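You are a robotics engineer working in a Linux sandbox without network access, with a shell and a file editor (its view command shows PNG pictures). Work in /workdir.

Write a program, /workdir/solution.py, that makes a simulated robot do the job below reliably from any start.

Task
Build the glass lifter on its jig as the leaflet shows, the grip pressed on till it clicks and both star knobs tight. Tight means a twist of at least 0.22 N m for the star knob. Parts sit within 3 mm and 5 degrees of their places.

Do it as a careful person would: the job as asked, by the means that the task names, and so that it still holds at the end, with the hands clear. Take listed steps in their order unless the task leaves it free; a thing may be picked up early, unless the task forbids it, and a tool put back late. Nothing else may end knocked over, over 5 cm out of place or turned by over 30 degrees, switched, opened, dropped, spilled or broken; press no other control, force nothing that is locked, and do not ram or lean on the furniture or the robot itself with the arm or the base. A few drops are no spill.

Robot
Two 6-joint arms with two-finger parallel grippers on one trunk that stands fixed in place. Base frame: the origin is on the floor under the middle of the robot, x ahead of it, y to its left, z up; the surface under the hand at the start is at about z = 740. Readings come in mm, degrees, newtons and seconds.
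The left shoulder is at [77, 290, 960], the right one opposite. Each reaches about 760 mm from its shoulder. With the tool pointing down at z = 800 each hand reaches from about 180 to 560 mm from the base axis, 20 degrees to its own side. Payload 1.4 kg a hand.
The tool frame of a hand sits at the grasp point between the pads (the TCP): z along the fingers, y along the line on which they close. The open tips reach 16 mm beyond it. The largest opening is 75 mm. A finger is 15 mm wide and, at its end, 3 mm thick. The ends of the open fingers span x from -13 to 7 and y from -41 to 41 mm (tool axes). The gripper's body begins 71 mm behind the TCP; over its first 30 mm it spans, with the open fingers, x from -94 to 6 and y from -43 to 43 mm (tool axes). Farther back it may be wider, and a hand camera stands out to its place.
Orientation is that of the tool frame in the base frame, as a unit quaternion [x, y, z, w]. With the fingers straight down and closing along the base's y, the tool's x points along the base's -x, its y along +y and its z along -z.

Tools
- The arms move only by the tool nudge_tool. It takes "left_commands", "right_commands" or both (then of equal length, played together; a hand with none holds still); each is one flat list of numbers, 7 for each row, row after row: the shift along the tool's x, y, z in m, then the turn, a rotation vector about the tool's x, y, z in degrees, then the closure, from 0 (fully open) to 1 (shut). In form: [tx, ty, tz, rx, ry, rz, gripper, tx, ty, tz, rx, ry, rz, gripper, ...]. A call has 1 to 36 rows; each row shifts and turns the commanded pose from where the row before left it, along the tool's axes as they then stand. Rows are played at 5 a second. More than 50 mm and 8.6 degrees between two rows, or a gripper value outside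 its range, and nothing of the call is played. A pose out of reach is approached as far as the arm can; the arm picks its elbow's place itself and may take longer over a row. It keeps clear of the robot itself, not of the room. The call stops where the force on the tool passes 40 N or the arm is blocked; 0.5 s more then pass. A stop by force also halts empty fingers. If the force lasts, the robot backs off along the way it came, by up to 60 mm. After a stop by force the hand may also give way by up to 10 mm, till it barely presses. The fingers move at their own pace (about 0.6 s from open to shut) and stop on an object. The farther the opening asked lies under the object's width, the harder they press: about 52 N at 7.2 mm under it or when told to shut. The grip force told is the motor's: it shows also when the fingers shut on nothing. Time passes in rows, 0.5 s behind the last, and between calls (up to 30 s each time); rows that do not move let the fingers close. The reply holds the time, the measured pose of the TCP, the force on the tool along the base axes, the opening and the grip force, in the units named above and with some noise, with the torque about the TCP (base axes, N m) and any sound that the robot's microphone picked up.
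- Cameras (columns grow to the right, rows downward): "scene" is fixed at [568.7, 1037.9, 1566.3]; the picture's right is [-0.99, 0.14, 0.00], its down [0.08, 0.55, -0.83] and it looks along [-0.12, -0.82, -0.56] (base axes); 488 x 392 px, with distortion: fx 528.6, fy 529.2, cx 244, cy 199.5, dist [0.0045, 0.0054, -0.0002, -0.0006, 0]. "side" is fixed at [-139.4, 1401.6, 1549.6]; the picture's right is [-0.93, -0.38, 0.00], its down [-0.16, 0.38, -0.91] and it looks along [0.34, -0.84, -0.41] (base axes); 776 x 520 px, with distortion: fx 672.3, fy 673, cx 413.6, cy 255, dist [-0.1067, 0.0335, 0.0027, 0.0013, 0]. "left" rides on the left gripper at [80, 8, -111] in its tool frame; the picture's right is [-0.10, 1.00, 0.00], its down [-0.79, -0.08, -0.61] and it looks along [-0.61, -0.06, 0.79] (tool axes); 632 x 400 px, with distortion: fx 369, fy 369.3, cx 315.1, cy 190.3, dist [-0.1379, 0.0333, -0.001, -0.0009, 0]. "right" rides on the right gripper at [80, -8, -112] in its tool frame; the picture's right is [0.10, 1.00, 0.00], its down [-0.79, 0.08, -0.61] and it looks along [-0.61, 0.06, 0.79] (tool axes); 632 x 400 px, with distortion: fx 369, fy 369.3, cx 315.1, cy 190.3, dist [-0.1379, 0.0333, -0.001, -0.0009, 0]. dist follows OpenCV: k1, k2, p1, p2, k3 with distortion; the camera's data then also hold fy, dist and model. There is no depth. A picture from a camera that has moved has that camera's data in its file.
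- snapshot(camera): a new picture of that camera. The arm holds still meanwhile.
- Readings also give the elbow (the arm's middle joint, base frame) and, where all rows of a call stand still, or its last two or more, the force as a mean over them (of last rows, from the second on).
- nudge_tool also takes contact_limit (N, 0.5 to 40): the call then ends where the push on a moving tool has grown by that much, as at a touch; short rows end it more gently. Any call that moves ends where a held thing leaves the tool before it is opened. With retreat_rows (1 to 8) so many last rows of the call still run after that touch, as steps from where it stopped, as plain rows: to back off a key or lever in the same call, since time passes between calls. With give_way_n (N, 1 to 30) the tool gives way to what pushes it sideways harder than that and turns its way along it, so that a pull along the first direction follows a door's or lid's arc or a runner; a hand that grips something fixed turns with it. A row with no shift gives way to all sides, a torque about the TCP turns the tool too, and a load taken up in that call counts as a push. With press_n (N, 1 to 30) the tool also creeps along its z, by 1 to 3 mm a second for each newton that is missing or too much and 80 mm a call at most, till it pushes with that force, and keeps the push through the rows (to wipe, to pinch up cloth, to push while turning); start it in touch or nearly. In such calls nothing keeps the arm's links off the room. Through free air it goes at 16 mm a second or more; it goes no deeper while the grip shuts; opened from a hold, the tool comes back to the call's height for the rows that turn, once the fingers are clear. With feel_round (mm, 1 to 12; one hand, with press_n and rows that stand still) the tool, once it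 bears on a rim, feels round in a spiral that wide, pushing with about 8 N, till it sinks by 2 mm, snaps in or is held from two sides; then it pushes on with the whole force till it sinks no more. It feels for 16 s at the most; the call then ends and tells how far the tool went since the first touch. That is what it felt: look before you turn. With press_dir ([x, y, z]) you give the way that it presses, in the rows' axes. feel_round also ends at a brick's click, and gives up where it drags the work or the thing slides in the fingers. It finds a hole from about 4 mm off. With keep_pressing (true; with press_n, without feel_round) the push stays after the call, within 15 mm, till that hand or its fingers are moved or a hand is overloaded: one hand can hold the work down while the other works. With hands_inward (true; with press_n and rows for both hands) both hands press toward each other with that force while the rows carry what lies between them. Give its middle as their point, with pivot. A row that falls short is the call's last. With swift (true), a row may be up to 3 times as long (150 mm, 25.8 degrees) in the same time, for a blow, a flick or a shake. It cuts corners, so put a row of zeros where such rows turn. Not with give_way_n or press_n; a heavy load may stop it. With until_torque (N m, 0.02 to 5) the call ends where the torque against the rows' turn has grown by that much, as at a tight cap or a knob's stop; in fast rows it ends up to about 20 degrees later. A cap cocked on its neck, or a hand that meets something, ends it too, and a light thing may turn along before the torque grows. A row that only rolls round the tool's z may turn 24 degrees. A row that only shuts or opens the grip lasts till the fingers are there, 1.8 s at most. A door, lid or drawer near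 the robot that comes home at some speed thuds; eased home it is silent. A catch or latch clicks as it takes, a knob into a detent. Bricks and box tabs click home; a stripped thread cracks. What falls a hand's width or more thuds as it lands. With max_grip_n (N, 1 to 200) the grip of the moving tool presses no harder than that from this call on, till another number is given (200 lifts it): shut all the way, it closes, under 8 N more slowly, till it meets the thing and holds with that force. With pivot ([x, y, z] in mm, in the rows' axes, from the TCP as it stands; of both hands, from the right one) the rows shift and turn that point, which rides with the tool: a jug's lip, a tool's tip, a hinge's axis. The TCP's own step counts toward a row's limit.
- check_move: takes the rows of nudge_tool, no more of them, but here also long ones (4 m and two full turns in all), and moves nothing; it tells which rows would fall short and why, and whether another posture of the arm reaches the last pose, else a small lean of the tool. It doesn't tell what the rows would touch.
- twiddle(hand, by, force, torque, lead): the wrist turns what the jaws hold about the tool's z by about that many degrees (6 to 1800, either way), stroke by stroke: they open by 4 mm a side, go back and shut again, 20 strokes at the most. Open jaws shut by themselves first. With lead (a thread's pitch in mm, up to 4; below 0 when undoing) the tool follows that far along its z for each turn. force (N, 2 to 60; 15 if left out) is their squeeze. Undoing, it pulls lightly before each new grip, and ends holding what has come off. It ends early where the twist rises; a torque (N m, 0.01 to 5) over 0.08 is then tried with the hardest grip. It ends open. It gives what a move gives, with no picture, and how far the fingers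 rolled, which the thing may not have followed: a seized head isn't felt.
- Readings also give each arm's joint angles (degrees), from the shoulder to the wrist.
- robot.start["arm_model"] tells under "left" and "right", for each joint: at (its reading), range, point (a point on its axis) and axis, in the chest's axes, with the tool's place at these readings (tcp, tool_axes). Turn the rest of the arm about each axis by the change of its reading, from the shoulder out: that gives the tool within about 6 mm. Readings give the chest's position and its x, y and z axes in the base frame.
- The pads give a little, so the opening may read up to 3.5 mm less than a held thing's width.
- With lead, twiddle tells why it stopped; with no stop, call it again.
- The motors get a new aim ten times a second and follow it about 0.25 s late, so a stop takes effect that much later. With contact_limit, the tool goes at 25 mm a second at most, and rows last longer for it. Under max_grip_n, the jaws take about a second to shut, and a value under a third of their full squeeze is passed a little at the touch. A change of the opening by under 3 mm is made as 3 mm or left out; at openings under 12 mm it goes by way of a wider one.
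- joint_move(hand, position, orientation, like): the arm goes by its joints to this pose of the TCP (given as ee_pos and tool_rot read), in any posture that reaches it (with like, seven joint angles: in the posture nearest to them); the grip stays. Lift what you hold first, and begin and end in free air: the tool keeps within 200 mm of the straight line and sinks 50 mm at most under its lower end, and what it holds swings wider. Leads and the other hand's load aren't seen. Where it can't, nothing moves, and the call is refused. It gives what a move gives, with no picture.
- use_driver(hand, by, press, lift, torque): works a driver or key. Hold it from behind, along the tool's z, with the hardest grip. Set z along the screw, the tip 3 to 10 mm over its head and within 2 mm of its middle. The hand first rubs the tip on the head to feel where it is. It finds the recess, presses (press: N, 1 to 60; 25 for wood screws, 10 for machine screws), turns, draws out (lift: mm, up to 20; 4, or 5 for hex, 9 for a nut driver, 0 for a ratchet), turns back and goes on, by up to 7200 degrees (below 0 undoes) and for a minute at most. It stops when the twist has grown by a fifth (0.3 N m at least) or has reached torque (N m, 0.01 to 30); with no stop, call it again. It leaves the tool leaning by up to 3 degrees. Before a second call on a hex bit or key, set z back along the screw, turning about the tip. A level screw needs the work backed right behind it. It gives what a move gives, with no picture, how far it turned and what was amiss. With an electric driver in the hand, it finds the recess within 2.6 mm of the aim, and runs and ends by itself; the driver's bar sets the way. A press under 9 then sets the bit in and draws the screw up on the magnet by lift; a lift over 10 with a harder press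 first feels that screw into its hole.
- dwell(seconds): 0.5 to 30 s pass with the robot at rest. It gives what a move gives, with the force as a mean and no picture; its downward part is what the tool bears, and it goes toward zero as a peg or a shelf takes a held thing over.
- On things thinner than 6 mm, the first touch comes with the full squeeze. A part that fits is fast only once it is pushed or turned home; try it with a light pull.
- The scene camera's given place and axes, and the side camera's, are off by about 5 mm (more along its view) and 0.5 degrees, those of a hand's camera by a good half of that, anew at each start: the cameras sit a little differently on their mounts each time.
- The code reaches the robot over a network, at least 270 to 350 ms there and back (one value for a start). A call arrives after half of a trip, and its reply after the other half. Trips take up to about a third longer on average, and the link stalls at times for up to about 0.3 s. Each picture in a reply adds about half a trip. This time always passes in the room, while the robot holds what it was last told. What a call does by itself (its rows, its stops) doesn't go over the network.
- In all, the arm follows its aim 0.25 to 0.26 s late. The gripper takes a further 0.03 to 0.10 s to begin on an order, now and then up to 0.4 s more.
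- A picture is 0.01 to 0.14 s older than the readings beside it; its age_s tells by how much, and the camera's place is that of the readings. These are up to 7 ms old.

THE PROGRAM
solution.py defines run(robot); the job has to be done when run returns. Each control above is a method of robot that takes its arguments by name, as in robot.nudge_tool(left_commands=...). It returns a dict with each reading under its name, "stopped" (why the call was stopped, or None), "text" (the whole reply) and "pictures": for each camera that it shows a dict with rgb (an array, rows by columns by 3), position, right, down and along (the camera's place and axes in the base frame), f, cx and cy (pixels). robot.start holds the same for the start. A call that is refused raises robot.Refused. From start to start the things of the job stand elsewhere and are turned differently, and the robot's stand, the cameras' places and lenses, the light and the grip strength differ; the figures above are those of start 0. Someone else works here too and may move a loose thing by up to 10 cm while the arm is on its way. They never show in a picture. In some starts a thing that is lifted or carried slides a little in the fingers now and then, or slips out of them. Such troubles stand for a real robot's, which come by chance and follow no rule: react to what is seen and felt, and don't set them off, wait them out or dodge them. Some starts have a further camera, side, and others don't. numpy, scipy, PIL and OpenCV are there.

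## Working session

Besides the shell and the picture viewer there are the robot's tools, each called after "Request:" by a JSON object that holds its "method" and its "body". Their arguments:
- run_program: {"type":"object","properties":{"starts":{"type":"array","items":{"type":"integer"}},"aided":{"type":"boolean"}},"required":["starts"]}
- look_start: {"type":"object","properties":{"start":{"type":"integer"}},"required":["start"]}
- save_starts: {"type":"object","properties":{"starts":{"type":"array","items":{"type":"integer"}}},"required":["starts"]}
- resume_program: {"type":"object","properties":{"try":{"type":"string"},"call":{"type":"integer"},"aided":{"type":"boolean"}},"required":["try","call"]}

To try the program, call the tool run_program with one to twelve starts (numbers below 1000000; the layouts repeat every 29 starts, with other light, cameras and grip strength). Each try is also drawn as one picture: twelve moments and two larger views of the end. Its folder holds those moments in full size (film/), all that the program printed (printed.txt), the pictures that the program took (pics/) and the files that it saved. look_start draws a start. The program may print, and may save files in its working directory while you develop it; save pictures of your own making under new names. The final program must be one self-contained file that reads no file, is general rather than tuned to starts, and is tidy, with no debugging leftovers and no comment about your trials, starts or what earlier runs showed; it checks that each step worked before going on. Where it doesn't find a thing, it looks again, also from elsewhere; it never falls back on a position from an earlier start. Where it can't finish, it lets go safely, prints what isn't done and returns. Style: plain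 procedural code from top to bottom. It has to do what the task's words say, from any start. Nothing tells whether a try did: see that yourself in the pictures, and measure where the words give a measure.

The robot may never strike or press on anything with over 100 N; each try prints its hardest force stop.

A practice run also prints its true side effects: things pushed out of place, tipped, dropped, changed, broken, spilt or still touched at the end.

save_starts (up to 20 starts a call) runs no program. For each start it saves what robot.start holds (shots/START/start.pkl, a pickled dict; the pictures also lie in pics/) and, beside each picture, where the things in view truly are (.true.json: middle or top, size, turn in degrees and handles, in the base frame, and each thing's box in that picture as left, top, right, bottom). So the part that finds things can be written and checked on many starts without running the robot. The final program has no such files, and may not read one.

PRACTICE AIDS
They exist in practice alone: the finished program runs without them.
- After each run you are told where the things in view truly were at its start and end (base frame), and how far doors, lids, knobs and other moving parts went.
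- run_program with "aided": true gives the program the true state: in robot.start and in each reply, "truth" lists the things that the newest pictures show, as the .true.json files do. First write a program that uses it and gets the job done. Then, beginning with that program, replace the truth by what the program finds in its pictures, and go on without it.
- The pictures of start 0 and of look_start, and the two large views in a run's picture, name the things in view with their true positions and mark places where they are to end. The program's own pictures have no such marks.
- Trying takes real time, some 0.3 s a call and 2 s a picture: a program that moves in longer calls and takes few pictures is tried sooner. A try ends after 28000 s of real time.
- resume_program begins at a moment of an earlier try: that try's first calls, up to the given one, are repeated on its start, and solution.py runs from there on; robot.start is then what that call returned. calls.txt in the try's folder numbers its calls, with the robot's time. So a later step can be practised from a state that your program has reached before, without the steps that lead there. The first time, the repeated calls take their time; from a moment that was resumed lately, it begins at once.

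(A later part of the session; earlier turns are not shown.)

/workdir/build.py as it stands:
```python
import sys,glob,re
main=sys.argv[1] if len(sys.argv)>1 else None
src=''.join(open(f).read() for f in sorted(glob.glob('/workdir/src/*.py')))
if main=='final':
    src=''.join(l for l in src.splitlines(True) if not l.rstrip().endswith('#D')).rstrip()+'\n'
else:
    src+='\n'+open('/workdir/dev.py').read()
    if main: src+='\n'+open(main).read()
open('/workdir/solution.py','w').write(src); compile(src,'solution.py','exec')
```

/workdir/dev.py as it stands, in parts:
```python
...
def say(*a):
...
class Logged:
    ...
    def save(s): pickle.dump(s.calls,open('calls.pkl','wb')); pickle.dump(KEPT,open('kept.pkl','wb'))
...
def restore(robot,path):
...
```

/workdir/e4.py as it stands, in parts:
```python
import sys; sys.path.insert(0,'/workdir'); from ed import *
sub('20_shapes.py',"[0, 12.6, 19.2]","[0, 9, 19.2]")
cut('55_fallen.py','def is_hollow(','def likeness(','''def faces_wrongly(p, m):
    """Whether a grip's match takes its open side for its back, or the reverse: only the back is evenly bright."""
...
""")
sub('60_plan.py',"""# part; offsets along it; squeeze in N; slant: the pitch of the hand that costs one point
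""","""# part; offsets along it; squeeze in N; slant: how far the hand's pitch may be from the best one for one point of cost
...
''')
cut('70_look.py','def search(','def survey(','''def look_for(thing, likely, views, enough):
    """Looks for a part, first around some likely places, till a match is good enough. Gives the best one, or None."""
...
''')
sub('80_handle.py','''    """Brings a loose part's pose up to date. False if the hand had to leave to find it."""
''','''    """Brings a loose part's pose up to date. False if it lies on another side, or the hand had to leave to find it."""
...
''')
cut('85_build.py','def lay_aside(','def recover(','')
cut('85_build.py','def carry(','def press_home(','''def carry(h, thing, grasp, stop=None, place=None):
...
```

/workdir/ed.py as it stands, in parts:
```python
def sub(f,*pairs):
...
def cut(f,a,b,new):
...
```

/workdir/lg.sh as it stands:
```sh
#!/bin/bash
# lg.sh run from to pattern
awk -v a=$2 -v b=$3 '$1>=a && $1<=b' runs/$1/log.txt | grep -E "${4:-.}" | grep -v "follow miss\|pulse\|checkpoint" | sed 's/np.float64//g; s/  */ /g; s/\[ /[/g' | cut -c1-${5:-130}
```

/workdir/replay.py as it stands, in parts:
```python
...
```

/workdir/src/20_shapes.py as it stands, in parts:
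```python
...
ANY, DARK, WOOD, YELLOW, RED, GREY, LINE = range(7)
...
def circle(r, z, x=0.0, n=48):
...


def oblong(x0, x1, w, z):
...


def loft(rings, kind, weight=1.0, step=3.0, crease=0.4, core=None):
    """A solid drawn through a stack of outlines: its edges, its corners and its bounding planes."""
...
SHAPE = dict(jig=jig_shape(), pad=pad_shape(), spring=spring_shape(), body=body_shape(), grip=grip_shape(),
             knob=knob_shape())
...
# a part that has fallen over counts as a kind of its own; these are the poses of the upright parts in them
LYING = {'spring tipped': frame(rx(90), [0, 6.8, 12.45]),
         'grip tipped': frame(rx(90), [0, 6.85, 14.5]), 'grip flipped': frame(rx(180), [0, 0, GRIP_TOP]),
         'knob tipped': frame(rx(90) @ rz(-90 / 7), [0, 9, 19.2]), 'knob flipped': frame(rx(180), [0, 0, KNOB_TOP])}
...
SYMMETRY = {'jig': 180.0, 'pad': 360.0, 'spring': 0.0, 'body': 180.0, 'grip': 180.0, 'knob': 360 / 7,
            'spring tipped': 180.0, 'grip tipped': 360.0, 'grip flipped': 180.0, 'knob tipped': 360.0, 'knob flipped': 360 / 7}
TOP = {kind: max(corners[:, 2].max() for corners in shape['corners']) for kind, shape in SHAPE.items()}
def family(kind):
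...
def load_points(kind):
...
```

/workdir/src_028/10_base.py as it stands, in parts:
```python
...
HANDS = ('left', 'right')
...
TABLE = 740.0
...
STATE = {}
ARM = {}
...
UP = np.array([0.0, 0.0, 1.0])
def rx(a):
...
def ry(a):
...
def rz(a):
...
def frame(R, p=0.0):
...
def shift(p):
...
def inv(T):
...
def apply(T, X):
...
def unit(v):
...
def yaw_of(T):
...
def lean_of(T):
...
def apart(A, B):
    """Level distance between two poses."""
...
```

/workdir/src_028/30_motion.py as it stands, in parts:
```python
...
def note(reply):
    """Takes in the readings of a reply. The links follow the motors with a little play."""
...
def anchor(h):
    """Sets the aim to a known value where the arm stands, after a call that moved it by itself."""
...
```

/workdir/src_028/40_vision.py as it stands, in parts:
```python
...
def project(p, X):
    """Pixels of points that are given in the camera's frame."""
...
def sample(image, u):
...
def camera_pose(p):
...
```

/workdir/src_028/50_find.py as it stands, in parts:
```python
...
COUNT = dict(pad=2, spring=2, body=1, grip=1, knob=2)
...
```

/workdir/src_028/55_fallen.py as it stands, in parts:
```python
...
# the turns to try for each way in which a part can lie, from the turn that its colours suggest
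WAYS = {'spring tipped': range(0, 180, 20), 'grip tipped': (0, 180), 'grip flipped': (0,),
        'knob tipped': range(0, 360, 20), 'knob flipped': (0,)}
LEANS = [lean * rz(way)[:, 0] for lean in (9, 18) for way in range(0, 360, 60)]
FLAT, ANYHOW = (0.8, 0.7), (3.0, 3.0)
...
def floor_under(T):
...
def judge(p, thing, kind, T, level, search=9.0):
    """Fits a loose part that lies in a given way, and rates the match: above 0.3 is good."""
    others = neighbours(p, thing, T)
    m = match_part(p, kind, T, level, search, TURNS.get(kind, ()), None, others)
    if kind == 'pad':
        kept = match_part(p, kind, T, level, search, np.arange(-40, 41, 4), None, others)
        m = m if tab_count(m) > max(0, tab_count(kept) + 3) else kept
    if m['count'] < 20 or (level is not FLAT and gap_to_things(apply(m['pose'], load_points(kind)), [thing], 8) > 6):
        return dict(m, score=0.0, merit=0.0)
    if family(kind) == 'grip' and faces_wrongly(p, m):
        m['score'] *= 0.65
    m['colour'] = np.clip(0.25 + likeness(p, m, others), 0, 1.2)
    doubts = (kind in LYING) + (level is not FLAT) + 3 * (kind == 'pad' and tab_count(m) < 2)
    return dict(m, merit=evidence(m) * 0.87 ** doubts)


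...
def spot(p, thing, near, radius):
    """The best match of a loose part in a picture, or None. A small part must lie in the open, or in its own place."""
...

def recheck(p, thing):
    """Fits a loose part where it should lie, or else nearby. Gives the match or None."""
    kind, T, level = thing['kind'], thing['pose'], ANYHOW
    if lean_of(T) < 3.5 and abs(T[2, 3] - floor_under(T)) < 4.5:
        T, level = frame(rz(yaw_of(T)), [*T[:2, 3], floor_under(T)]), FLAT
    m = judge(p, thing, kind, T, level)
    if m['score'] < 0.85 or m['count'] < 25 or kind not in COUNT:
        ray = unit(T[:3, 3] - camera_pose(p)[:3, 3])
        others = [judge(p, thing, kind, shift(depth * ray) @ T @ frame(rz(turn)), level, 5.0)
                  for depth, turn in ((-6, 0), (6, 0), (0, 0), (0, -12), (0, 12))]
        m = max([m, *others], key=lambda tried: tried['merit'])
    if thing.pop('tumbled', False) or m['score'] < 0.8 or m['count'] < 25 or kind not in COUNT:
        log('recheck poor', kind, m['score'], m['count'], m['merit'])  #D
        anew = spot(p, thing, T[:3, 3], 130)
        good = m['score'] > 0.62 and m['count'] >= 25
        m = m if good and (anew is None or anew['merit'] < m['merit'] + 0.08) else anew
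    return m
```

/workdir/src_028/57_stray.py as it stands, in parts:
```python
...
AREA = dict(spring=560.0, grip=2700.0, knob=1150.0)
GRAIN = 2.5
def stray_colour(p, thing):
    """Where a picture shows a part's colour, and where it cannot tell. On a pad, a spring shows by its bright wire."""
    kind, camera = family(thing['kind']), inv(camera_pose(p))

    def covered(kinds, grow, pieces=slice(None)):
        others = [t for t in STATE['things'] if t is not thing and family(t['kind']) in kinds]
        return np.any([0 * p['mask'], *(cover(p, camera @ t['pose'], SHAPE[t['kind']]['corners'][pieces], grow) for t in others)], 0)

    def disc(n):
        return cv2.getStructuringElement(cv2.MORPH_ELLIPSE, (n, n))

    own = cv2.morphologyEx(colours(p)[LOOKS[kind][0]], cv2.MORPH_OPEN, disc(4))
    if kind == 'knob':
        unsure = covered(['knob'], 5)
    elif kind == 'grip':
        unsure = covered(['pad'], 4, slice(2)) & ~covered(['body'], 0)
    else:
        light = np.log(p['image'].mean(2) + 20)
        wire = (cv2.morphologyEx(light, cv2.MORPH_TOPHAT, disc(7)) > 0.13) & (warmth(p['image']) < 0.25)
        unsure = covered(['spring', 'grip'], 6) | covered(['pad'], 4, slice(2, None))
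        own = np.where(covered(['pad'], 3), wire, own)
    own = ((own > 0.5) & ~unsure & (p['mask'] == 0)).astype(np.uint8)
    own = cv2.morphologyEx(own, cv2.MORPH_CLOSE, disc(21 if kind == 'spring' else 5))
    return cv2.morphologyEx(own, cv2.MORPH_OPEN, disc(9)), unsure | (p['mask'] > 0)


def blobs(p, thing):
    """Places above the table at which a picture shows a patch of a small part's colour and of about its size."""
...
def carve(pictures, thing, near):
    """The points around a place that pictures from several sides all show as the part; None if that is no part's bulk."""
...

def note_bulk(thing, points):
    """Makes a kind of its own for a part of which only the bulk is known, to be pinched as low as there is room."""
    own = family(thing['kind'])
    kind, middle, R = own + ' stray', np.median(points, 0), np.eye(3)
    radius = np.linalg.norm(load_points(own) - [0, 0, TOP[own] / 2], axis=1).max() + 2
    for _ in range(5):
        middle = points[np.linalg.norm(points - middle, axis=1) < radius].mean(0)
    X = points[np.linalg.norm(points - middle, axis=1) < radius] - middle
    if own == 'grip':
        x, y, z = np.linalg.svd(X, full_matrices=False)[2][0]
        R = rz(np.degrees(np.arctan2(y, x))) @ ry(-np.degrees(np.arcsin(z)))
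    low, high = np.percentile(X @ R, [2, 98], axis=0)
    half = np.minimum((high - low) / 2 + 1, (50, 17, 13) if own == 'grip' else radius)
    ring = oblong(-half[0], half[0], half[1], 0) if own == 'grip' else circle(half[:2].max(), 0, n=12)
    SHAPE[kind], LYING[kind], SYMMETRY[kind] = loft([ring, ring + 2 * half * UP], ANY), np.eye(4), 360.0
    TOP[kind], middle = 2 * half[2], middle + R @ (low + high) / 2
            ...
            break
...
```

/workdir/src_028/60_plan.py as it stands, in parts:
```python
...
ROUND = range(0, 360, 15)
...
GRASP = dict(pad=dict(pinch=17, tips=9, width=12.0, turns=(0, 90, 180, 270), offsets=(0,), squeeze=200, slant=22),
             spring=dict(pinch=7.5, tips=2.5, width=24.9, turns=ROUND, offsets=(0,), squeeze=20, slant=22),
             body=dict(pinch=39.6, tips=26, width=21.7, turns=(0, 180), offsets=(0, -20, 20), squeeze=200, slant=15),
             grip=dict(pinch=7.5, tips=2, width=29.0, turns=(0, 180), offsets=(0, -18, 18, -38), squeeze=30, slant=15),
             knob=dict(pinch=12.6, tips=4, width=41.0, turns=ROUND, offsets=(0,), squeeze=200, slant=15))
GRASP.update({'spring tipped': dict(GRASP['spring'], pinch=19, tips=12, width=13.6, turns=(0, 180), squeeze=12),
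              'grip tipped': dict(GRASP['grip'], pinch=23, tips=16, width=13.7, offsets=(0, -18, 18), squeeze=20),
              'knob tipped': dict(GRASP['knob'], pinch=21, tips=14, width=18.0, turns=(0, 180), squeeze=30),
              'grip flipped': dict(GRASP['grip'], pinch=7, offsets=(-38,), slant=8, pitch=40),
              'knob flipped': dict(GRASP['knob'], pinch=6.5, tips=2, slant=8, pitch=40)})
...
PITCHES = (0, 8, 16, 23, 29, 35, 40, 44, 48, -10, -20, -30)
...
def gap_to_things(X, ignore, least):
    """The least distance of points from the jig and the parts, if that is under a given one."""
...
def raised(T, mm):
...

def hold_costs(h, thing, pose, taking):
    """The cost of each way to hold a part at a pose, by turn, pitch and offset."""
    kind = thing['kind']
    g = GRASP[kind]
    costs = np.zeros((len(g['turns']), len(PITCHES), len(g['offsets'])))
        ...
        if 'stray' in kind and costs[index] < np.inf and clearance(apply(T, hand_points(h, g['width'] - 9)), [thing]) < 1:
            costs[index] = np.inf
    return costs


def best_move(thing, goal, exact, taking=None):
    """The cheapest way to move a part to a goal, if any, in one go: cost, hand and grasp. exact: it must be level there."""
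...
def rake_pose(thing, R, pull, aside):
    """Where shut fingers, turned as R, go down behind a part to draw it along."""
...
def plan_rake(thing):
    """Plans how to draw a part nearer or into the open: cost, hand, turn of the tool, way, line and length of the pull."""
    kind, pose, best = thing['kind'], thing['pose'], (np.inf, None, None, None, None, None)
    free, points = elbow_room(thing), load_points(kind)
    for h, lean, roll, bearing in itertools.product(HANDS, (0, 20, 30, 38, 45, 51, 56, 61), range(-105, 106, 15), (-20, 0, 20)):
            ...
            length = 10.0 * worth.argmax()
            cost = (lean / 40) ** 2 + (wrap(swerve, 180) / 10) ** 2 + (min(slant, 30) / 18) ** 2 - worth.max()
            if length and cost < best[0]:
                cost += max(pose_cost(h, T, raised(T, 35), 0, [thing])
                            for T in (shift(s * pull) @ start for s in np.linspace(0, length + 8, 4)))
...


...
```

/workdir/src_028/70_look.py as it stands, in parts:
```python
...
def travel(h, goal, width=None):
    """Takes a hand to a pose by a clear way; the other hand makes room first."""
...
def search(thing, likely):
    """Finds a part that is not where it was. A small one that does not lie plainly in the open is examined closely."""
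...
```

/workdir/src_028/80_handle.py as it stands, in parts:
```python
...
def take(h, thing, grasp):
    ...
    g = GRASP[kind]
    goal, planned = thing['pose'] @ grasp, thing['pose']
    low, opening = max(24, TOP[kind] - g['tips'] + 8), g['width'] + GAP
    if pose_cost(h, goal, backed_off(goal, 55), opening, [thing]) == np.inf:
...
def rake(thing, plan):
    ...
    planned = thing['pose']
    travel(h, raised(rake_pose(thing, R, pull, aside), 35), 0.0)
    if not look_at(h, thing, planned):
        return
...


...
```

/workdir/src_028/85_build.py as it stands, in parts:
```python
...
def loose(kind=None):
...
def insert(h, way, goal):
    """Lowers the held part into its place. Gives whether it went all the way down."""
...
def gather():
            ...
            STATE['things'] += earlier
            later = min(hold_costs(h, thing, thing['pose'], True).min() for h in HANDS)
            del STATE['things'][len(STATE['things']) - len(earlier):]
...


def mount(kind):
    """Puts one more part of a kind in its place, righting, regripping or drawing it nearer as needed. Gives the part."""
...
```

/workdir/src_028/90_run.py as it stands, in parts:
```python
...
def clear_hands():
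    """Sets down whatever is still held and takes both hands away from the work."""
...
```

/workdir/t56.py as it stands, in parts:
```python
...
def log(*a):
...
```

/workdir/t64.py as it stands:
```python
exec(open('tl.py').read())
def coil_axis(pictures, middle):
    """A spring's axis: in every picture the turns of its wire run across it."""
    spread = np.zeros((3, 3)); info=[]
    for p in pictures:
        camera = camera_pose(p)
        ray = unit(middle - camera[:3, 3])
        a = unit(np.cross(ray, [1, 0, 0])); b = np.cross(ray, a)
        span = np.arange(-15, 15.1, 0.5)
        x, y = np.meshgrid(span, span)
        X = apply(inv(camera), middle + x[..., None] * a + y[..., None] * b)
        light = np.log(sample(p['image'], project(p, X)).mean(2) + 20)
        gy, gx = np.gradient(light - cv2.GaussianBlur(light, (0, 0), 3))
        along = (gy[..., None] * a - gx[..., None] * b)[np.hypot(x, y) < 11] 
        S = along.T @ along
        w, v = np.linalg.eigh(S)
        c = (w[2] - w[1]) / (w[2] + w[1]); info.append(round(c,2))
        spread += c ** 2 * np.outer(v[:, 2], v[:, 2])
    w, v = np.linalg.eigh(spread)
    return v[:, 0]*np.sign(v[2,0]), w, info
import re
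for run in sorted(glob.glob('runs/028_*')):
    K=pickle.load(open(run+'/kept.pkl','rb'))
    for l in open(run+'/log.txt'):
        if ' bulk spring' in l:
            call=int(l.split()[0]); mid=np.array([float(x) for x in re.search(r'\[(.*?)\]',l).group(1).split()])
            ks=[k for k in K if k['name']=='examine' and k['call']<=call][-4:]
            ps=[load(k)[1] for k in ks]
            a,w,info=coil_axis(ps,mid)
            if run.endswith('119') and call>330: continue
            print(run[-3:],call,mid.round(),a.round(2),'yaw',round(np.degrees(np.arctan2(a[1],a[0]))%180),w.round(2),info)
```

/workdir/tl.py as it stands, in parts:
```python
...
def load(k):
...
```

View /workdir/tmp/m.png

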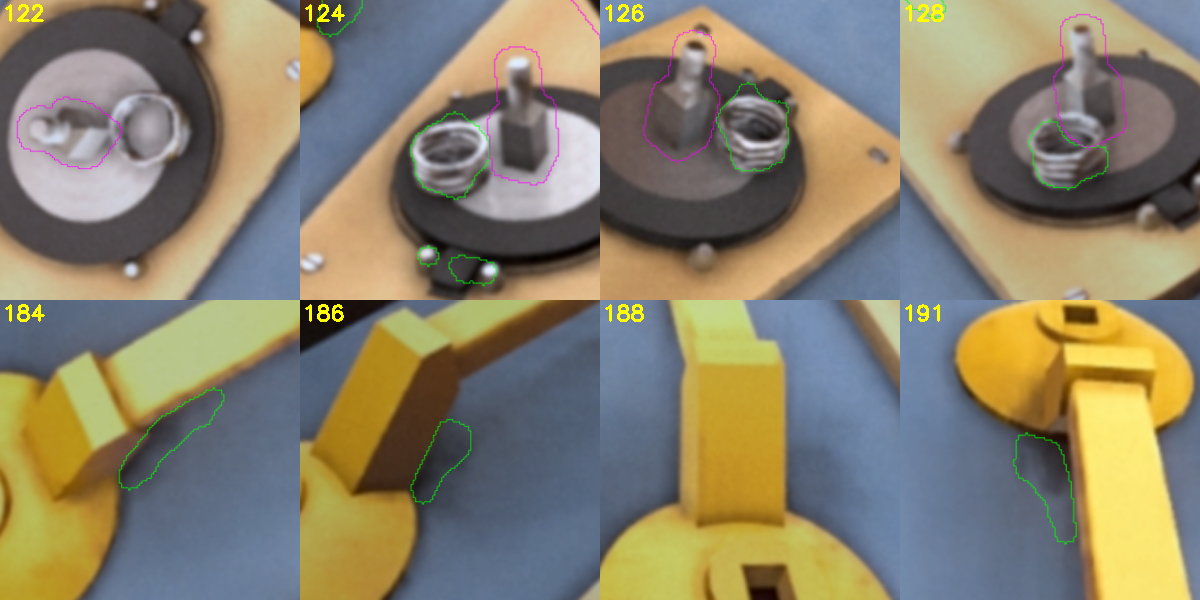

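```bash
cd /workdir; python - <<'E'
import sys; sys.path.insert(0,'/workdir')
from ed import *
sub('57_stray.py',"""and where it cannot tell. On a pad, a spring shows by its bright wire.\"\"\"""","""and where it cannot tell. A spring shows by its bright wire.\"\"\"""",
"""        own = np.where(covered(['pad'], 3), wire, own)
""","""        own = np.where(covered(['pad'], 3), wire, own * cv2.dilate(wire.astype(np.uint8), disc(11)))
""",
"""    own = cv2.morphologyEx(own, cv2.MORPH_CLOSE, disc(21 if kind == 'spring' else 5))
""","""    own = cv2.morphologyEx(own, cv2.MORPH_CLOSE, disc(21 if kind == 'spring' else 5))
    for ring in cv2.findContours(own, cv2.RETR_EXTERNAL, cv2.CHAIN_APPROX_SIMPLE)[0] if kind == 'spring' else ():
        if max(cv2.boundingRect(ring)[2:]) < 90:
            cv2.fillConvexPoly(own, cv2.convexHull(ring), 1)
""")
cut('57_stray.py','def note_bulk',None,'''def coil_axis(pictures, middle):
    """The axis of a spring: in every picture the turns of its wire run across it."""
    x, y = np.meshgrid(*[np.arange(-15, 15.1, 0.5)] * 2)
    across = np.zeros((3, 3))
    for p in pictures:
        ray = unit(middle - camera_pose(p)[:3, 3])
        a = unit(np.cross(ray, [1, 0, 0]))
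        b = np.cross(ray, a)
        X = apply(inv(camera_pose(p)), middle + x[..., None] * a + y[..., None] * b)
        light = np.log(sample(p['image'], project(p, X)).mean(2) + 20)
        rise_b, rise_a = np.gradient(light - cv2.GaussianBlur(light, (0, 0), 3))
        along = (rise_b[..., None] * a - rise_a[..., None] * b)[np.hypot(x, y) < 11]
        w, v = np.linalg.eigh(along.T @ along)
        across += ((w[2] - w[1]) / (w[2] + w[1] + 1e-9)) ** 2 * np.outer(v[:, 2], v[:, 2])
    return np.linalg.eigh(across)[1][:, 0]


def note_bulk(thing, points, pictures):
    """Makes a kind of its own for a part of which only the bulk is known, to be pinched as low as there is room."""
    own = family(thing['kind'])
    kind, middle, R = own + ' stray', np.median(points, 0), np.eye(3)
    radius = np.linalg.norm(load_points(own) - [0, 0, TOP[own] / 2], axis=1).max() + 2
    for _ in range(5):
        middle = points[np.linalg.norm(points - middle, axis=1) < radius].mean(0)
    X = points[np.linalg.norm(points - middle, axis=1) < radius] - middle
    if own == 'grip':
        x, y, z = np.linalg.svd(X, full_matrices=False)[2][0]
        R = rz(np.degrees(np.arctan2(y, x))) @ ry(-np.degrees(np.arcsin(z)))
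    low, high = np.percentile(X @ R, [2, 98], axis=0)
    middle, half = middle + R @ (low + high) / 2, np.minimum((high - low) / 2 + 1, (50, 17, 13) if own == 'grip' else radius)
    boxes = [(R @ rx(roll), half, own != 'grip', np.eye(4)) for roll in ((0, 15, -15, 28, -28) if own == 'grip' else (0,))]
    x, y, z = coil_axis(pictures, middle) if own == 'spring' else UP
    if abs(z) < 0.6:
        R = rz(np.degrees(np.arctan2(y, x)) - 90) @ rx(np.degrees(np.arcsin(z)))
        boxes.insert(0, (R, np.array([12.5, 7, 12.5]), False, frame(rx(90), [0, 7, 12.5])))
    for (R, half, is_round, upright), under in [*itertools.product(boxes, (9, 6, 3, 0)), (boxes[0], 0)]:
        ring = circle(half[:2].max(), 0, n=12) if is_round else oblong(-half[0], half[0], half[1], 0)
        SHAPE[kind], LYING[kind], SYMMETRY[kind], TOP[kind] = loft([ring, ring + 2 * half * UP], ANY), upright, 360.0, 2 * half[2]
        GRASP[kind] = dict(GRASP[own], pinch=half[2] + max(0, 5 - under), tips=half[2] - under,
                           width=2 * ring[:, 1].max(), turns=ROUND if is_round else (0, 180), squeeze=20)
        pose = frame(R, middle) @ shift(-half * UP)
        thing.update({'kind': kind, 'pose': pose, 'by jig': inv(STATE['jig']) @ pose})
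        if best_move(thing, None, True)[0] < 8:
            break
    log('bulk', kind, middle, half, len(points) * GRAIN ** 3 / AREA[own], R[:, 1], under, best_move(thing, None, True)[:2])  #D
''')
sub('70_look.py',"note_bulk(thing, points)","note_bulk(thing, points, pictures)")
sub('20_shapes.py',"""LYING = {'spring tipped': frame(rx(90), [0, 6.8, 12.45]),
         'grip tipped'""","""LYING = {'grip tipped'""","""            'spring tipped': 180.0, 'grip tipped'""","""            'grip tipped'""")
sub('55_fallen.py',"""WAYS = {'spring tipped': range(0, 180, 20), 'grip tipped': (0, 180), 'grip flipped': (0,),
        'knob tipped': range(0, 360, 20), 'knob flipped': (0,)}""","""WAYS = {'grip tipped': (0, 180), 'grip flipped': (0,), 'knob tipped': range(0, 360, 20), 'knob flipped': (0,)}""")
sub('60_plan.py',"""GRASP.update({'spring tipped': dict(GRASP['spring'], pinch=19, tips=12, width=13.6, turns=(0, 180), squeeze=12),
              'grip tipped'""","""GRASP.update({'grip tipped'""")
cut('55_fallen.py','def recheck',None,'''def recheck(p, thing):
    """Fits a loose part where it should lie, or else nearby. Gives the match or None."""
    kind, T, level, tumbled = thing['kind'], thing['pose'], ANYHOW, thing.pop('tumbled', False)
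    if lean_of(T) < 3.5 and (abs(T[2, 3] - floor_under(T)) < 4.5 or gap_to_things(apply(T, load_points(kind)), [thing], 8) > 6):
        T, level = frame(rz(yaw_of(T)), [*T[:2, 3], floor_under(T)]), FLAT
    m, ray = judge(p, thing, kind, T, level), unit(T[:3, 3] - camera_pose(p)[:3, 3])
    for enough, tries in ((0.85, ((-6, 0), (6, 0), (0, 0), (0, -12), (0, 12))), (0.62, ((-13, 0), (13, 0), (20, 0)))):
        if m['score'] < enough or m['count'] < 25:
            others = [judge(p, thing, kind, shift(depth * ray) @ T @ frame(rz(turn)), level, 5.0)
                      for depth, turn in tries if abs(depth) < 10 or kind != 'spring']
            m = max([m, *others], key=lambda tried: tried['merit'])
    if tumbled or m['score'] < 0.8 or m['count'] < 25 or kind not in COUNT:
        log('recheck poor', kind, m['score'], m['count'], m['merit'])  #D
        anew = spot(p, thing, T[:3, 3], 130)
        good = m['count'] >= 25 and m['score'] > (0.62 if tumbled or m['colour'] < 0.8 else 0.48)
        m = m if good and (anew is None or anew['merit'] < m['merit'] + 0.08) else anew
    return m
''')
sub('55_fallen.py',"return dict(m, score=0.0, merit=0.0)","return dict(m, score=0.0, colour=0.0, merit=0.0)")
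sub('60_plan.py',"""def hold_costs(h, thing, pose, taking):
    \"\"\"The cost of each way to hold a part at a pose, by turn, pitch and offset.\"\"\"
    kind = thing['kind']
""","""def on_table(T):
    \"\"\"A part's pose for planning: a far stretched arm can see it lower than the table.\"\"\"
    return raised(T, max(0.0, TABLE - T[2, 3]))


def tried_before(h, thing, T):
    \"\"\"The cost of going for a part in much the same way as has come to nothing more than once.\"\"\"
    alike = [hand == h and apart(T, U) < 30 and np.trace(T[:3, :3].T @ U[:3, :3]) > 2.8 for hand, U in thing.get('tried', ())]
    return 2.5 * max(0, sum(alike) - 1)


def hold_costs(h, thing, pose, taking):
    \"\"\"The cost of each way to hold a part at a pose, by turn, pitch and offset.\"\"\"
    kind, pose = thing['kind'], on_table(pose) if taking else pose
""","""            costs[index] = np.inf
    return costs""","""            costs[index] = np.inf
        costs[index] += tried_before(h, thing, T)
    return costs""",
"""    kind, pose, best = thing['kind'], thing['pose'], (np.inf, None, None, None, None, None)
    free, points""","""    thing['pose'] = on_table(thing['pose'])
    kind, pose, best = thing['kind'], thing['pose'], (np.inf, None, None, None, None, None)
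    free, points""",
"""(min(slant, 30) / 18) ** 2 - worth.max()
""","""(min(slant, 30) / 18) ** 2 - worth.max()
            cost += tried_before(h, thing, start)
""")
sub('80_handle.py',"""    goal, planned = thing['pose'] @ grasp, thing['pose']
""","""    planned = on_table(thing['pose'])
    goal = planned @ grasp
    thing.setdefault('tried', []).append((h, goal))
""","""    travel(h, raised(rake_pose(thing, R, pull, aside), 35), 0.0)
""","""    thing.setdefault('tried', []).append((h, rake_pose(thing, R, pull, aside)))
    travel(h, raised(rake_pose(thing, R, pull, aside), 35), 0.0)
""")
sub('85_build.py',"later = min(hold_costs(h, thing, thing['pose'], True).min() for h in HANDS)","later = min(hold_costs(h, thing, thing['pose'], True)[:, np.array(PITCHES) <= 40].min() for h in HANDS)")
E
python build.py m_c.py; grep -n "tipped" src/*.py | cut -c1-120; cat t56.py | head -30; ./lg.sh 028_start128 0 9999 "set right|lay aside|closed|##|look gr" 140 | grep -A16 "DROP grip"
```

```text
src/20_shapes.py:141:LYING = {'grip tipped': frame(rx(90), [0, 6.85, 14.5]), 'grip flipped': frame(rx(180), [0, 0, GRIP_
src/20_shapes.py:142:         'knob tipped': frame(rx(90) @ rz(-90 / 7), [0, 9, 19.2]), 'knob flipped': frame(rx(180), [
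src/20_shapes.py:145:            'grip tipped': 360.0, 'grip flipped': 180.0, 'knob tipped': 360.0, 'knob flipped': 360 
src/55_fallen.py:4:WAYS = {'grip tipped': (0, 180), 'grip flipped': (0,), 'knob tipped': range(0, 360, 20), 'knob flippe
src/60_plan.py:11:GRASP.update({'grip tipped': dict(GRASP['grip'], pinch=23, tips=16, width=13.7, offsets=(0, -18, 18), 
src/60_plan.py:12:              'knob tipped': dict(GRASP['knob'], pinch=21, tips=14, width=18.0, turns=(0, 180), squeez
exec(open("t47.py").read().split("if __name__")[0])
def log(*a):
    if a[0] in('bulk','examined') or a[1]=='lay aside': print('   ',*a)
def stray(run,kind,lo,hi,truth):
    S,A=pickle.load(open(f'runs/{run}/cp_survey.pkl','rb')); ARM.update(A)
    K=[k for k in pickle.load(open(f'runs/{run}/kept.pkl','rb')) if lo<=k['call']<=hi and k['name'].startswith('search')]
    STATE.update(S); P=[]; things=K[0]['things']
    th=min([t for t in things if family(t['kind'])==kind and 'mounted' not in t],key=lambda t:'bound for' not in t)
    for k in K:
        h,p=load(k); STATE.update(room=S['room']-3,things=things); ARM[h]['held']=None
        t0=time.time(); m=spot(p,th,None,0); print(run,k['call'],m and (m['kind'],m['pose'][:3,3].round(),round(m['merit'],2)),[x.round().tolist() for x in blobs(p,th)],round(time.time()-t0,1))
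        X=apply(inv(camera_pose(p)),np.array([truth],float))
        if in_view(p,X,project(p,X),p['mask'])[0]: P.append(p)
    it=itertools.cycle(P)
    globals().update(travel=lambda *a:None,snapshot=lambda h:dict(next(it)),set_down=lambda h,T:print('    down',T[:3,3].round(),round(180-lean_of(T))))
    t0=time.time(); ok=examine(th,np.array([*truth[:2],757.]))
    if ok:
        c,h,g=best_move(th,None,True); print('    ',c,h,h and ((th['pose']@g)[:3,3].round(),round(180-lean_of(th['pose']@g))),GRASP[th['kind']]['width'],round(time.time()-t0,1))
        if h:
            ARM[h].update({'held':th,'in hand':inv(g),'link':joints_for(h,th['pose']@g),'width':30}); lay_aside(h); print(round(time.time()-t0,1))
        print('    rake',plan_rake(th)[0])
stray('027_start95','knob',404,416,(446,119,755));stray('027_start106','grip',205,220,(550,-120,800));stray('027_start97','spring',122,132,(428,-218,766));stray('027_start103','spring',160,170,(470,-235,766));stray('027_start102','spring',128,140,(507,-280,760))
227 586.7 ## DROP grip 0.93 0 [-22. -11. 78.]
229 591.9 ## slipped grip 0.0 [528.64 -466.72 782.62] [461.82 -111.28 850.68]
244 645.0 ## found grip stray [523.33 -95.65 746.95] 19.17
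244 645.0 set right grip stray 1.99 right 10.0
255 670.5 right closed 29.4 error [0.15 0.1 -0.45 0.3 -0.06 0.25] after [0.15 0.12 -0.45 0.3 -0.06 0.25]
256 673.4 right lay aside grip stray 9.94 [0.0, 0.0, 0.0]
264 695.9 right look grip flipped [-1.09 0.73 0.72 -0.1 -0.08 -0.04] 0.96 86
264 695.9 set right grip flipped 2.47 right 40.0
266 703.7 right look grip flipped [-5.51 -1.3 -0.91 -0.16 -0.23 0.31] 0.99 115
268 708.6 right look grip flipped [-5.03 1.53 1.87 0.02 0.32 0.09] 0.83 44
271 717.5 right closed 28.2 error [0.74 0.3 -0.07 0.12 0.09 -0.41] after [0.56 0.19 -0.04 0.13 0.07 -0.42]
273 721.0 ## slipped grip flipped 0.0 [403.65 -386.86 760.71] [405.74 -388.11 789.41]
278 732.2 ## found grip flipped [452.49 -379.22 739.98] 0.82
278 732.2 set right grip flipped 2.44 right 40.0
280 739.2 right look grip flipped [-0.62 -1.99 0.01 -0.27 -0.49 -0.46] 0.97 115
282 744.3 right look grip flipped [0.35 -1.89 2.21 -0.23 -0.86 -0.33] 0.94 58
285 753.5 right closed 28.2 error [-0.54 0.38 -0.18 -0.3 -0.33 0.36] after [-0.62 0.36 -0.16 -0.31 -0.34 0.36]
```

```bash
cd /workdir; ./lg.sh 028_start128 285 360 "set right|lay aside|closed|##" 120 | head -12;  ./lg.sh 028_start133 0 9999 "set right|lay aside|closed|##|stop" 130 | grep -A26 "DROP grip"; cat > t65.py <<'E'
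exec(open('tl.py').read())
import re
def log(*a):
    if a[0] in('bulk',): print('   ',*[np.round(x,1) if isinstance(x,(np.ndarray,float)) else x for x in a[1:-1]],round(float(a[-1][0]),1))
for run in sorted(glob.glob('runs/028_*')):
    K=pickle.load(open(run+'/kept.pkl','rb')); S,A=pickle.load(open(f'{run}/cp_survey.pkl','rb')); ARM.update(A); STATE.update(S)
    for l in open(run+'/log.txt'):
        if ' examined ' in l:
            call=int(l.split()[0]); mid=np.array([float(x) for x in re.search(r'\[(.*?)\]',l).group(1).split()])
            ks=[k for k in K if k['name']=='examine' and k['call']<=call][-4:]
            c=[t for t in ks[0]['things'] if 'spring' in t['kind'] and 'bound for' in t and 'mounted' not in t]
            if not c or (run.endswith('119') and call>200): continue
            ps=[load(k)[1] for k in ks]; th=[t for t in STATE['things'] if 'spring' in t['kind'] and 'bound for' in t and 'mounted' not in t][0]
            STATE['room']=S['room']-3
            pts=carve(ps,th,mid); print(run[-3:],call,mid.round(),l.split()[-1],'->',pts is not None)
            if pts is not None: note_bulk(th,pts,ps)
E
python t65.py
```

```text
285 753.5 right closed 28.2 error [-0.54 0.38 -0.18 -0.3 -0.33 0.36] after [-0.62 0.36 -0.16 -0.31 -0.34 0.36]
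286 756.5 right lay aside grip flipped 139.67 [17.1, 65.7, 0.0]
289 770.7 ## slipped grip flipped 0.0 [404.7 -387.86 761.26] [364.24 -361.33 944.58]
302 806.3 ## found grip stray [458.82 -405.11 744.25] 1.12
302 806.3 set right grip stray 0.04 right 0.0
313 830.3 right closed 13.2 error [1.39 0.27 1.03 -0.06 0.08 -0.1 ] after [1.36 0.26 1.02 -0.06 0.07 -0.1 ]
314 833.1 right lay aside grip stray 0.1 [0.0, 0.0, 0.0]
321 846.8 set right grip tipped 0.04 right 0.0
330 869.9 right closed 13.3 error [0.23 0.06 0.5 -0.24 0.4 0.17] after [0.24 0.04 0.5 -0.23 0.4 0.17]
331 872.7 right lay aside grip tipped 89.76 [7.2, 23.8, 2.2]
350 919.2 right closed 28.6 error [0.88 0.95 0.59 -0.48 0.08 0.43] after [0.88 0.95 0.59 -0.48 0.08 0.43]
249 676.7 ## DROP grip 0.88 0 [-39. -7. 112.]
251 682.5 ## slipped grip 0.0 [546.28 -351.78 785.6 ] [509.29 -37.75 881.85]
266 731.6 ## found grip stray [548.16 -7.92 751.57] 3.2
266 731.6 set right grip stray inf None None
292 860.1 set right grip stray 6.49 right 20.0
304 896.9 right closed 0.0 error [0.43 1.65 -2.21 -0.54 -0.22 -0. ] after [0.43 1.65 -2.21 -0.54 -0.22 -0. ]
324 990.5 set right grip stray 7.03 right 0.0
336 1024.1 right closed 29.7 error [0.04 -1.86 1.56 0.29 0.05 -0.02] after [0.02 -1.97 1.81 0.17 0.04 -0.04]
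337 1028.0 right lay aside grip stray 0.29 [0.0, 0.0, 0.0]
338 1028.0 reply nudge_tool ['stopped in row 15 (right hand): the held thing left the tool; the commanded pose is now the measured
338 1032.8 right stopped: stopped in row 15 (right hand): the held thing left the tool; the commanded pose is now the measured one
339 1033.8 ## slipped grip stray 0.0 [557.37 -23.34 776.76] [523.65 -193.71 821.67]
344 1043.1 ## found grip flipped [610.79 -134.9 739.98] 0.13
344 1043.1 set right grip flipped 4.66 right 40.0
354 1069.2 right closed 28.2 error [-0.52 -0.6 -0.58 0.08 -0.25 -0.17] after [-0.52 -0.6 -0.58 0.08 -0.25 -0.17]
355 1072.0 right lay aside grip flipped 139.75 [17.3, 65.8, 0.0]
356 1072.0 reply nudge_tool ['stopped in row 8 (right hand): the held thing left the tool; the commanded pose is now the measured 
356 1076.5 right stopped: stopped in row 8 (right hand): the held thing left the tool; the commanded pose is now the measured one
357 1077.6 ## slipped grip flipped 0.0 [598.13 -174.01 760.86] [548.73 -179.36 879.36]
370 1119.8 ## found grip stray [578.66 -184.92 744.93] 11.81
370 1119.8 set right grip stray 3.69 right 23.0
378 1142.0 right closed 28.5 error [-0.31 0.21 -0.91 0.2 -0.35 -0.45] after [-0.71 -0.27 -0.61 0.23 -0.39 -0.46]
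379 1144.9 right lay aside grip stray 23.35 [0.0, 0.0, 0.0]
386 1164.8 set right grip flipped 3.06 right 35.0
390 1180.8 set right grip flipped 3.0 right 35.0
397 1197.7 reply nudge_tool ['stops so far: 1, the hardest at 40 N', 'stopped in row 3 (right hand): the force on the tool passed 
397 1199.1 right stopped: stopped in row 3 (right hand): the force on the tool passed its limit at 40 N (the readings are from aft
119 127 [ 428. -164.  757.] True -> True
    spring stray [ 425.8 -166.9  754.8] [12.5  7.  12.5] 13.8 [ 1.  -0.2 -0.1] 9 1.4
119 155 [ 444. -311.  757.] True -> True
    spring stray [ 443.6 -309.9  759.8] [12.5  7.  12.5] 8.8 [ 1.   0.1 -0. ] 9 0.2
119 181 [ 437. -314.  757.] True -> True
    spring stray [ 437.5 -312.4  758.5] [12.5  7.  12.5] 8.6 [ 1.   0.1 -0. ] 9 0.2
126 128 [ 437. -227.  757.] False -> True
    spring stray [ 431.7 -219.7  769.8] [13.5 13.5 12.2] 20.8 [0. 1. 0.] 9 0.1
126 143 [406.  94. 757.] False -> False
126 167 [ 218. -388.  757.] False -> False
126 176 [ 401. -269.  757.] False -> True
    spring stray [ 432.2 -219.   768.5] [12.2 13.5 11. ] 17.8 [0. 1. 0.] 9 0.2
126 191 [320. -98. 757.] True -> False
126 286 [313.  -6. 757.] True -> False
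126 322 [308.  -9. 757.] False -> False
126 332 [ 303. -110.  757.] False -> False
126 343 [ 439. -234.  757.] False -> True
    spring stray [ 432.7 -220.   768.5] [12.2 12.2 11. ] 18.4 [0. 1. 0.] 9 0.2
126 355 [396. -29. 757.] False -> False
126 366 [402.  92. 757.] False -> False
126 399 [663. 196. 757.] False -> False
127 105 [504.  97. 757.] True -> True
    spring stray [497.   95.6 767.2] [14.1 12.2 12.2] 23.2 [0. 1. 0.] 9 0.6
130 117 [420.  46. 757.] True -> True
    spring stray [416.6  44.4 753.5] [12.2 12.6 13.5] 17.9 [0. 1. 0.] 6 4.0
132 117 [ 335. -301.  757.] False -> False
133 127 [ 488. -110.  757.] True -> True
    spring stray [ 481.5 -120.4  769.8] [12.2 13.5 12.2] 21.3 [0. 1. 0.] 9 0.2
134 142 [509.  31. 757.] True -> True
    spring stray [508.6  33.6 767.2] [13.5 13.5  9.8] 19.0 [0. 1. 0.] 6 0.9
```

```bash
cd /workdir; python - <<'E'
import sys; sys.path.insert(0,'/workdir')
from ed import *
sub('60_plan.py',"pinch=7, offsets=(-38,), slant=8, pitch=40)","pinch=7, offsets=(-38,), squeeze=200, slant=8, pitch=40)")
E
for r in 119:145 128:438 127:277 132:239 126:117; do s=${r%:*}; c=${r#*:}; grep -E "^ *$c\b" runs/028_start$s/calls.txt | cut -c1-80; done; ls runs/028_start{119,128,127,132,126}/cp_slip* | cut -d/ -f2,3 | tr '\n' ' '; grep -n -A14 "^def anchor\|^def note" src/30_motion.py
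```

```text
145 428.3 s snapshot
438 1143.0 s snapshot
277 713.2 s snapshot
239 595.0 s snapshot
117 341.6 s nudge_tool
028_start119/cp_slip112.pkl 028_start126/cp_slip115.pkl 028_start127/cp_slip215.pkl 028_start127/cp_slip272.pkl 028_start127/cp_slip90.pkl 028_start128/cp_slip125.pkl 028_start128/cp_slip229.pkl 028_start128/cp_slip273.pkl 028_start128/cp_slip289.pkl 028_start128/cp_slip407.pkl 028_start128/cp_slip44.pkl 028_start128/cp_slip491.pkl 028_start132/cp_slip103.pkl 11:def note(reply):
12-    """Takes in the readings of a reply. The links follow the motors with a little play."""
13-    for h in HANDS:
14-        arm = ARM[h]
15-        arm['q'] = read_joints(reply, h)
16-        arm['link'] = np.clip(arm.get('link', arm['q']), arm['q'] - PLAY, arm['q'] + PLAY)
17-        arm['width'] = reply[h + '_width']
18-    STATE['reply'] = reply
19-    STATE['heard'] += str(reply.get('heard') or '')
20-    return reply
21-
22-
23-def give(h, q, force, torque=(0, 0, 0)):
24-    """How far the aim must lead the joints for the tool to exert a force and a torque (N, N m)."""
25-    P, A, T = chain(h, q)
--
61:def anchor(h):
62-    """Sets the aim to a known value where the arm stands, after a call that moved it by itself."""
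63-    arm = ARM[h]
64-    aim = neutral(h, arm['q'])
65-    T = forward(h, aim)
66-    like = np.insert(aim * [-SIDE[h], 1, 1, 1, SIDE[h], SIDE[h]] + [0, 0, 90, 90, 90, 0], 2, 0)
67-    note(STATE['robot'].joint_move(hand=h, position=T[:3, 3].tolist(), like=like.tolist(),
68-                                   orientation=Rotation.from_matrix(T[:3, :3]).as_quat().tolist()))
69-    arm['aim'] = aim
70-
71-
72-def paced(h, path, pace):
73-    """Spreads rows along a joint path, about pace mm each, easing in and out."""
74-    path = np.array(path)
75-    moves = np.array([untwist(inv(forward(h, a)) @ forward(h, b)) for a, b in zip(path, path[1:])])
```

```bash
cd /workdir; cat > m_r.py <<'E'
CASES={428.3:('028_start119','slip112','spring',(442,-312)),1143.0:('028_start128','slip407','knob',(452,313)),713.2:('028_start127','slip272','knob',(495,-286)),
       595.0:('028_start132','body0','grip',None),341.6:('028_start126','slip115','spring',(432,-219))}
def run(robot):
    name,cp,kind,at=CASES[min(CASES,key=lambda t:abs(t-robot.start['time']))]
    robot=Logged(robot); restore(robot,f'/workdir/runs/{name}/cp_{cp}.pkl')
    try:
        note(robot.start)
        held=[ARM[h]['held'] for h in HANDS if ARM[h]['held']]
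        for h in HANDS:
            ARM[h].update(held=None,weight=0.0,press=0.0,parked=False,asked=ARM[h]['width']); anchor(h)
        if at:
            thing=[t for t in loose(kind) if 'bound for' in t][0]
            search(thing,[np.array([*at,750.])])
        say('mounted',mount(kind)['mounted'][:3,3]); clear_hands(); say('time',STATE['reply']['time'])
    except Exception: say(traceback.format_exc()[-700:])
    robot.save()
E
python build.py m_r.py
```

```text
(no output)
```

Request:
{"method": "resume_program", "body": {"try": "028_start119", "call": 145}}

```text
start 119: the program ran to its end; ended at 585 s after 61 calls; force stops 0; side effects: none; picture: runs/029_start119/film.png
truly, at the start (base frame, mm): suction pad middle [502.0, 418.0, 763.0], turned -77.0 degrees; coil spring middle [683.0, 354.0, 747.0], turned 147.0 degrees; suction pad middle [426.0, -229.0, 763.0], turned -11.0 degrees; coil spring middle [389.0, -360.0, 747.0], turned -43.0 degrees; lifter body middle [346.0, 10.0, 766.0], turned -87.0 degrees; handle grip middle [607.0, -237.0, 747.0], turned -97.0 degrees; star knob middle [591.0, 245.0, 749.0], turned 105.0 degrees; star knob middle [528.0, -410.0, 749.0], turned -164.0 degrees
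truly, at the end (base frame, mm): suction pad middle [504.0, 147.0, 775.0], turned 90.0 degrees; coil spring middle [683.0, 354.0, 747.0], turned 147.0 degrees; suction pad middle [506.0, -107.0, 775.0], turned -90.0 degrees; coil spring middle [506.0, -99.0, 766.0], turned 20.0 degrees; lifter body middle [346.0, 10.0, 766.0], turned -87.0 degrees; handle grip middle [524.0, -253.0, 747.0], turned -81.0 degrees; star knob middle [591.0, 245.0, 749.0], turned 105.0 degrees; star knob middle [528.0, -410.0, 749.0], turned -164.0 degrees
mounted [-119.32   -0.97    6.  ]
time 585.0
```

Request:
{"method": "resume_program", "body": {"try": "028_start132", "call": 239}}

```text
start 132: the program ran to its end; ended at 810 s after 71 calls; force stops 0; side effects: none; picture: runs/030_start132/film.png
truly, at the start (base frame, mm): suction pad middle [417.0, 344.0, 763.0], turned 179.0 degrees; coil spring middle [495.0, 192.0, 747.0], turned 9.0 degrees; suction pad middle [429.0, -367.0, 763.0], turned 90.0 degrees; coil spring middle [352.0, -458.0, 747.0], turned 18.0 degrees; lifter body middle [350.0, -121.0, 766.0], turned -92.0 degrees; handle grip middle [771.0, -379.0, 747.0], turned 27.0 degrees; star knob middle [648.0, 263.0, 749.0], turned 79.0 degrees; star knob middle [676.0, -485.0, 749.0], turned -123.0 degrees
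truly, at the end (base frame, mm): suction pad middle [505.0, 46.0, 775.0], turned 90.0 degrees; coil spring middle [506.0, 39.0, 766.0], turned 72.0 degrees; suction pad middle [504.0, -206.0, 775.0], turned -90.0 degrees; coil spring middle [502.0, -200.0, 766.0], turned 123.0 degrees; lifter body middle [505.0, -80.0, 785.0], turned -90.0 degrees; handle grip middle [505.0, -80.0, 806.0], turned 90.0 degrees; star knob middle [648.0, 263.0, 749.0], turned 79.0 degrees; star knob middle [676.0, -485.0, 749.0], turned -123.0 degrees
mounted [-0.05  0.1  46.7 ]
time 810.2
```

```bash
cd /workdir; tail -5 solution.py | cut -c1-120; ls runs | tail -4; for r in 029_start119 030_start132; do ./lg.sh $r 0 9999 "set right|lay aside|closed|##|bulk|rake|plan|poor" 125 | head -14; echo; done
```

```text
            thing=[t for t in loose(kind) if 'bound for' in t][0]
            search(thing,[np.array([*at,750.])])
        say('mounted',mount(kind)['mounted'][:3,3]); clear_hands(); say('time',STATE['reply']['time'])
    except Exception: say(traceback.format_exc()[-700:])
    robot.save()
028_start134
028_start135
029_start119
030_start132
 13 462.4 bulk spring stray [442.12 -308.82 759.75] [12.5 7. 12.5] 8.79 [1. 0.07 -0.04] 9 ((0.2219578408973811), 'right')
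 13 462.4 set right spring stray 0.22 right 0.0
 19 480.4 right closed 14.0 error [0.19 -0.69 0.34 -0.02 0.13 -0.04] after [0.19 -0.67 0.34 -0.02 0.12 -0.04]
 20 483.3 right lay aside spring stray 89.98 [9.8, 24.0, 7.5]
 28 509.2 recheck poor spring 0.88 86 1.09
 28 509.2 plan spring -1 0.47 right 0.0 False
 30 518.1 recheck poor spring 0.71 65 0.5
 39 536.6 right closed 24.6 error [-0.07 -0.07 -1.33 0.09 0.16 -0.02] after [-0.21 -0.09 -1.48 0.09 0.16 -0.02]
 60 578.6 ## mounted [-119.32 -0.97 6. ]
 61 585.0 ## time 585.0

 2 597.3 plan grip 0 9.24 right 48.0 True
 5 610.5 recheck poor grip 0.7 42 0.6
 7 615.0 plan grip 0 inf None None False
 7 615.0 rake grip -1.72 right 61.0 [-0.82 0.57 0. ] 0 120.0
 9 621.6 recheck poor grip 0.67 80 0.55
 20 651.7 recheck poor grip 0.0 9 0.0
 20 651.7 plan grip 0 5.16 right 44.0 True
 22 670.4 recheck poor grip 0.46 55 0.02
 24 679.6 plan grip 0 4.58 right 40.0 True
 28 699.2 recheck poor grip 0.78 81 0.79
 35 715.6 right closed 28.2 error [-1.63 -1.43 0.31 0.37 -0.62 -0.35] after [-1.79 -1.7 0.55 0.4 -0.65 -0.37]
 44 737.5 plan grip 0 0.69 right 8.0 False
 51 753.5 right closed 28.4 error [-0.22 -0.54 0.56 0.05 -0.15 0.22] after [-0.22 -0.53 0.56 0.05 -0.15 0.24]
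 70 803.3 ## mounted [-0.05 0.1 46.7 ]
```

Request:
{"method": "resume_program", "body": {"try": "028_start127", "call": 277}}

```text
start 127: the program ran to its end; ended at 856 s after 60 calls; force stops 0; side effects: none; picture: runs/031_start127/film.png
truly, at the start (base frame, mm): suction pad middle [378.0, 249.0, 763.0], turned 175.0 degrees; coil spring middle [532.0, 191.0, 747.0], turned -163.0 degrees; suction pad middle [321.0, -450.0, 763.0], turned -142.0 degrees; coil spring middle [659.0, -401.0, 747.0], turned -169.0 degrees; lifter body middle [367.0, -80.0, 766.0], turned -90.0 degrees; handle grip middle [575.0, -348.0, 747.0], turned -123.0 degrees; star knob middle [630.0, 322.0, 749.0], turned -10.0 degrees; star knob middle [456.0, -427.0, 749.0], turned -140.0 degrees
truly, at the end (base frame, mm): suction pad middle [505.0, 48.0, 775.0], turned 91.0 degrees; coil spring middle [505.0, 42.0, 766.0], turned -59.0 degrees; suction pad middle [504.0, -205.0, 775.0], turned -90.0 degrees; coil spring middle [506.0, -198.0, 766.0], turned -144.0 degrees; lifter body middle [505.0, -79.0, 785.0], turned -90.0 degrees; handle grip middle [505.0, -79.0, 805.0], turned -90.0 degrees; star knob middle [630.0, 322.0, 749.0], turned -10.0 degrees; star knob middle [504.0, -199.0, 801.0], turned -109.0 degrees
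mounted [-118.44    0.29   41.19]
time 855.6
```

Request:
{"method": "resume_program", "body": {"try": "028_start128", "call": 438}}

```text
start 128: the program ran to its end; ended at 1511 s after 130 calls; force stops 0; side effects: none; picture: runs/032_start128/film.png
truly, at the start (base frame, mm): suction pad middle [341.0, 263.0, 763.0], turned -172.0 degrees; coil spring middle [429.0, 193.0, 747.0], turned -74.0 degrees; suction pad middle [295.0, -366.0, 763.0], turned 178.0 degrees; coil spring middle [402.0, -357.0, 747.0], turned 7.0 degrees; lifter body middle [296.0, 8.0, 766.0], turned 111.0 degrees; handle grip middle [540.0, -460.0, 747.0], turned 9.0 degrees; star knob middle [571.0, 358.0, 749.0], turned 138.0 degrees; star knob middle [616.0, -234.0, 749.0], turned -6.0 degrees; leaflet middle [697.0, 23.0, 873.0], turned -91.0 degrees
truly, at the end (base frame, mm): suction pad middle [455.0, 47.0, 775.0], turned 90.0 degrees; coil spring middle [453.0, 40.0, 766.0], turned 84.0 degrees; suction pad middle [454.0, -206.0, 775.0], turned -90.0 degrees; coil spring middle [453.0, -201.0, 766.0], turned 76.0 degrees; lifter body middle [454.0, -80.0, 785.0], turned 90.0 degrees; handle grip middle [454.0, -80.0, 805.0], turned -90.0 degrees; star knob middle [455.0, 40.0, 801.0], turned -159.0 degrees; star knob middle [616.0, -234.0, 749.0], turned -6.0 degrees
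mounted [119.91   0.41  40.92]
time 1511.2
```

Request:
{"method": "resume_program", "body": {"try": "028_start126", "call": 117}}

```text
start 126: the program ran to its end; ended at 474 s after 52 calls; force stops 0; side effects: none; picture: runs/033_start126/film.png
truly, at the start (base frame, mm): suction pad middle [320.0, 242.0, 763.0], turned -34.0 degrees; coil spring middle [566.0, 73.0, 747.0], turned 112.0 degrees; suction pad middle [325.0, -383.0, 763.0], turned 154.0 degrees; coil spring middle [337.0, -282.0, 747.0], turned -72.0 degrees; lifter body middle [310.0, -54.0, 766.0], turned -95.0 degrees; handle grip middle [641.0, -349.0, 747.0], turned -41.0 degrees; star knob middle [456.0, 171.0, 749.0], turned -86.0 degrees; star knob middle [434.0, -537.0, 749.0], turned 147.0 degrees
truly, at the end (base frame, mm): suction pad middle [455.0, 48.0, 775.0], turned 90.0 degrees; coil spring middle [566.0, 73.0, 747.0], turned 112.0 degrees; suction pad middle [455.0, -205.0, 775.0], turned -90.0 degrees; coil spring middle [453.0, -198.0, 766.0], turned -103.0 degrees; lifter body middle [310.0, -54.0, 766.0], turned -95.0 degrees; handle grip middle [641.0, -349.0, 747.0], turned -41.0 degrees; star knob middle [456.0, 171.0, 749.0], turned -86.0 degrees; star knob middle [434.0, -537.0, 749.0], turned 147.0 degrees
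mounted [-118.92    1.5     6.  ]
time 474.1
```

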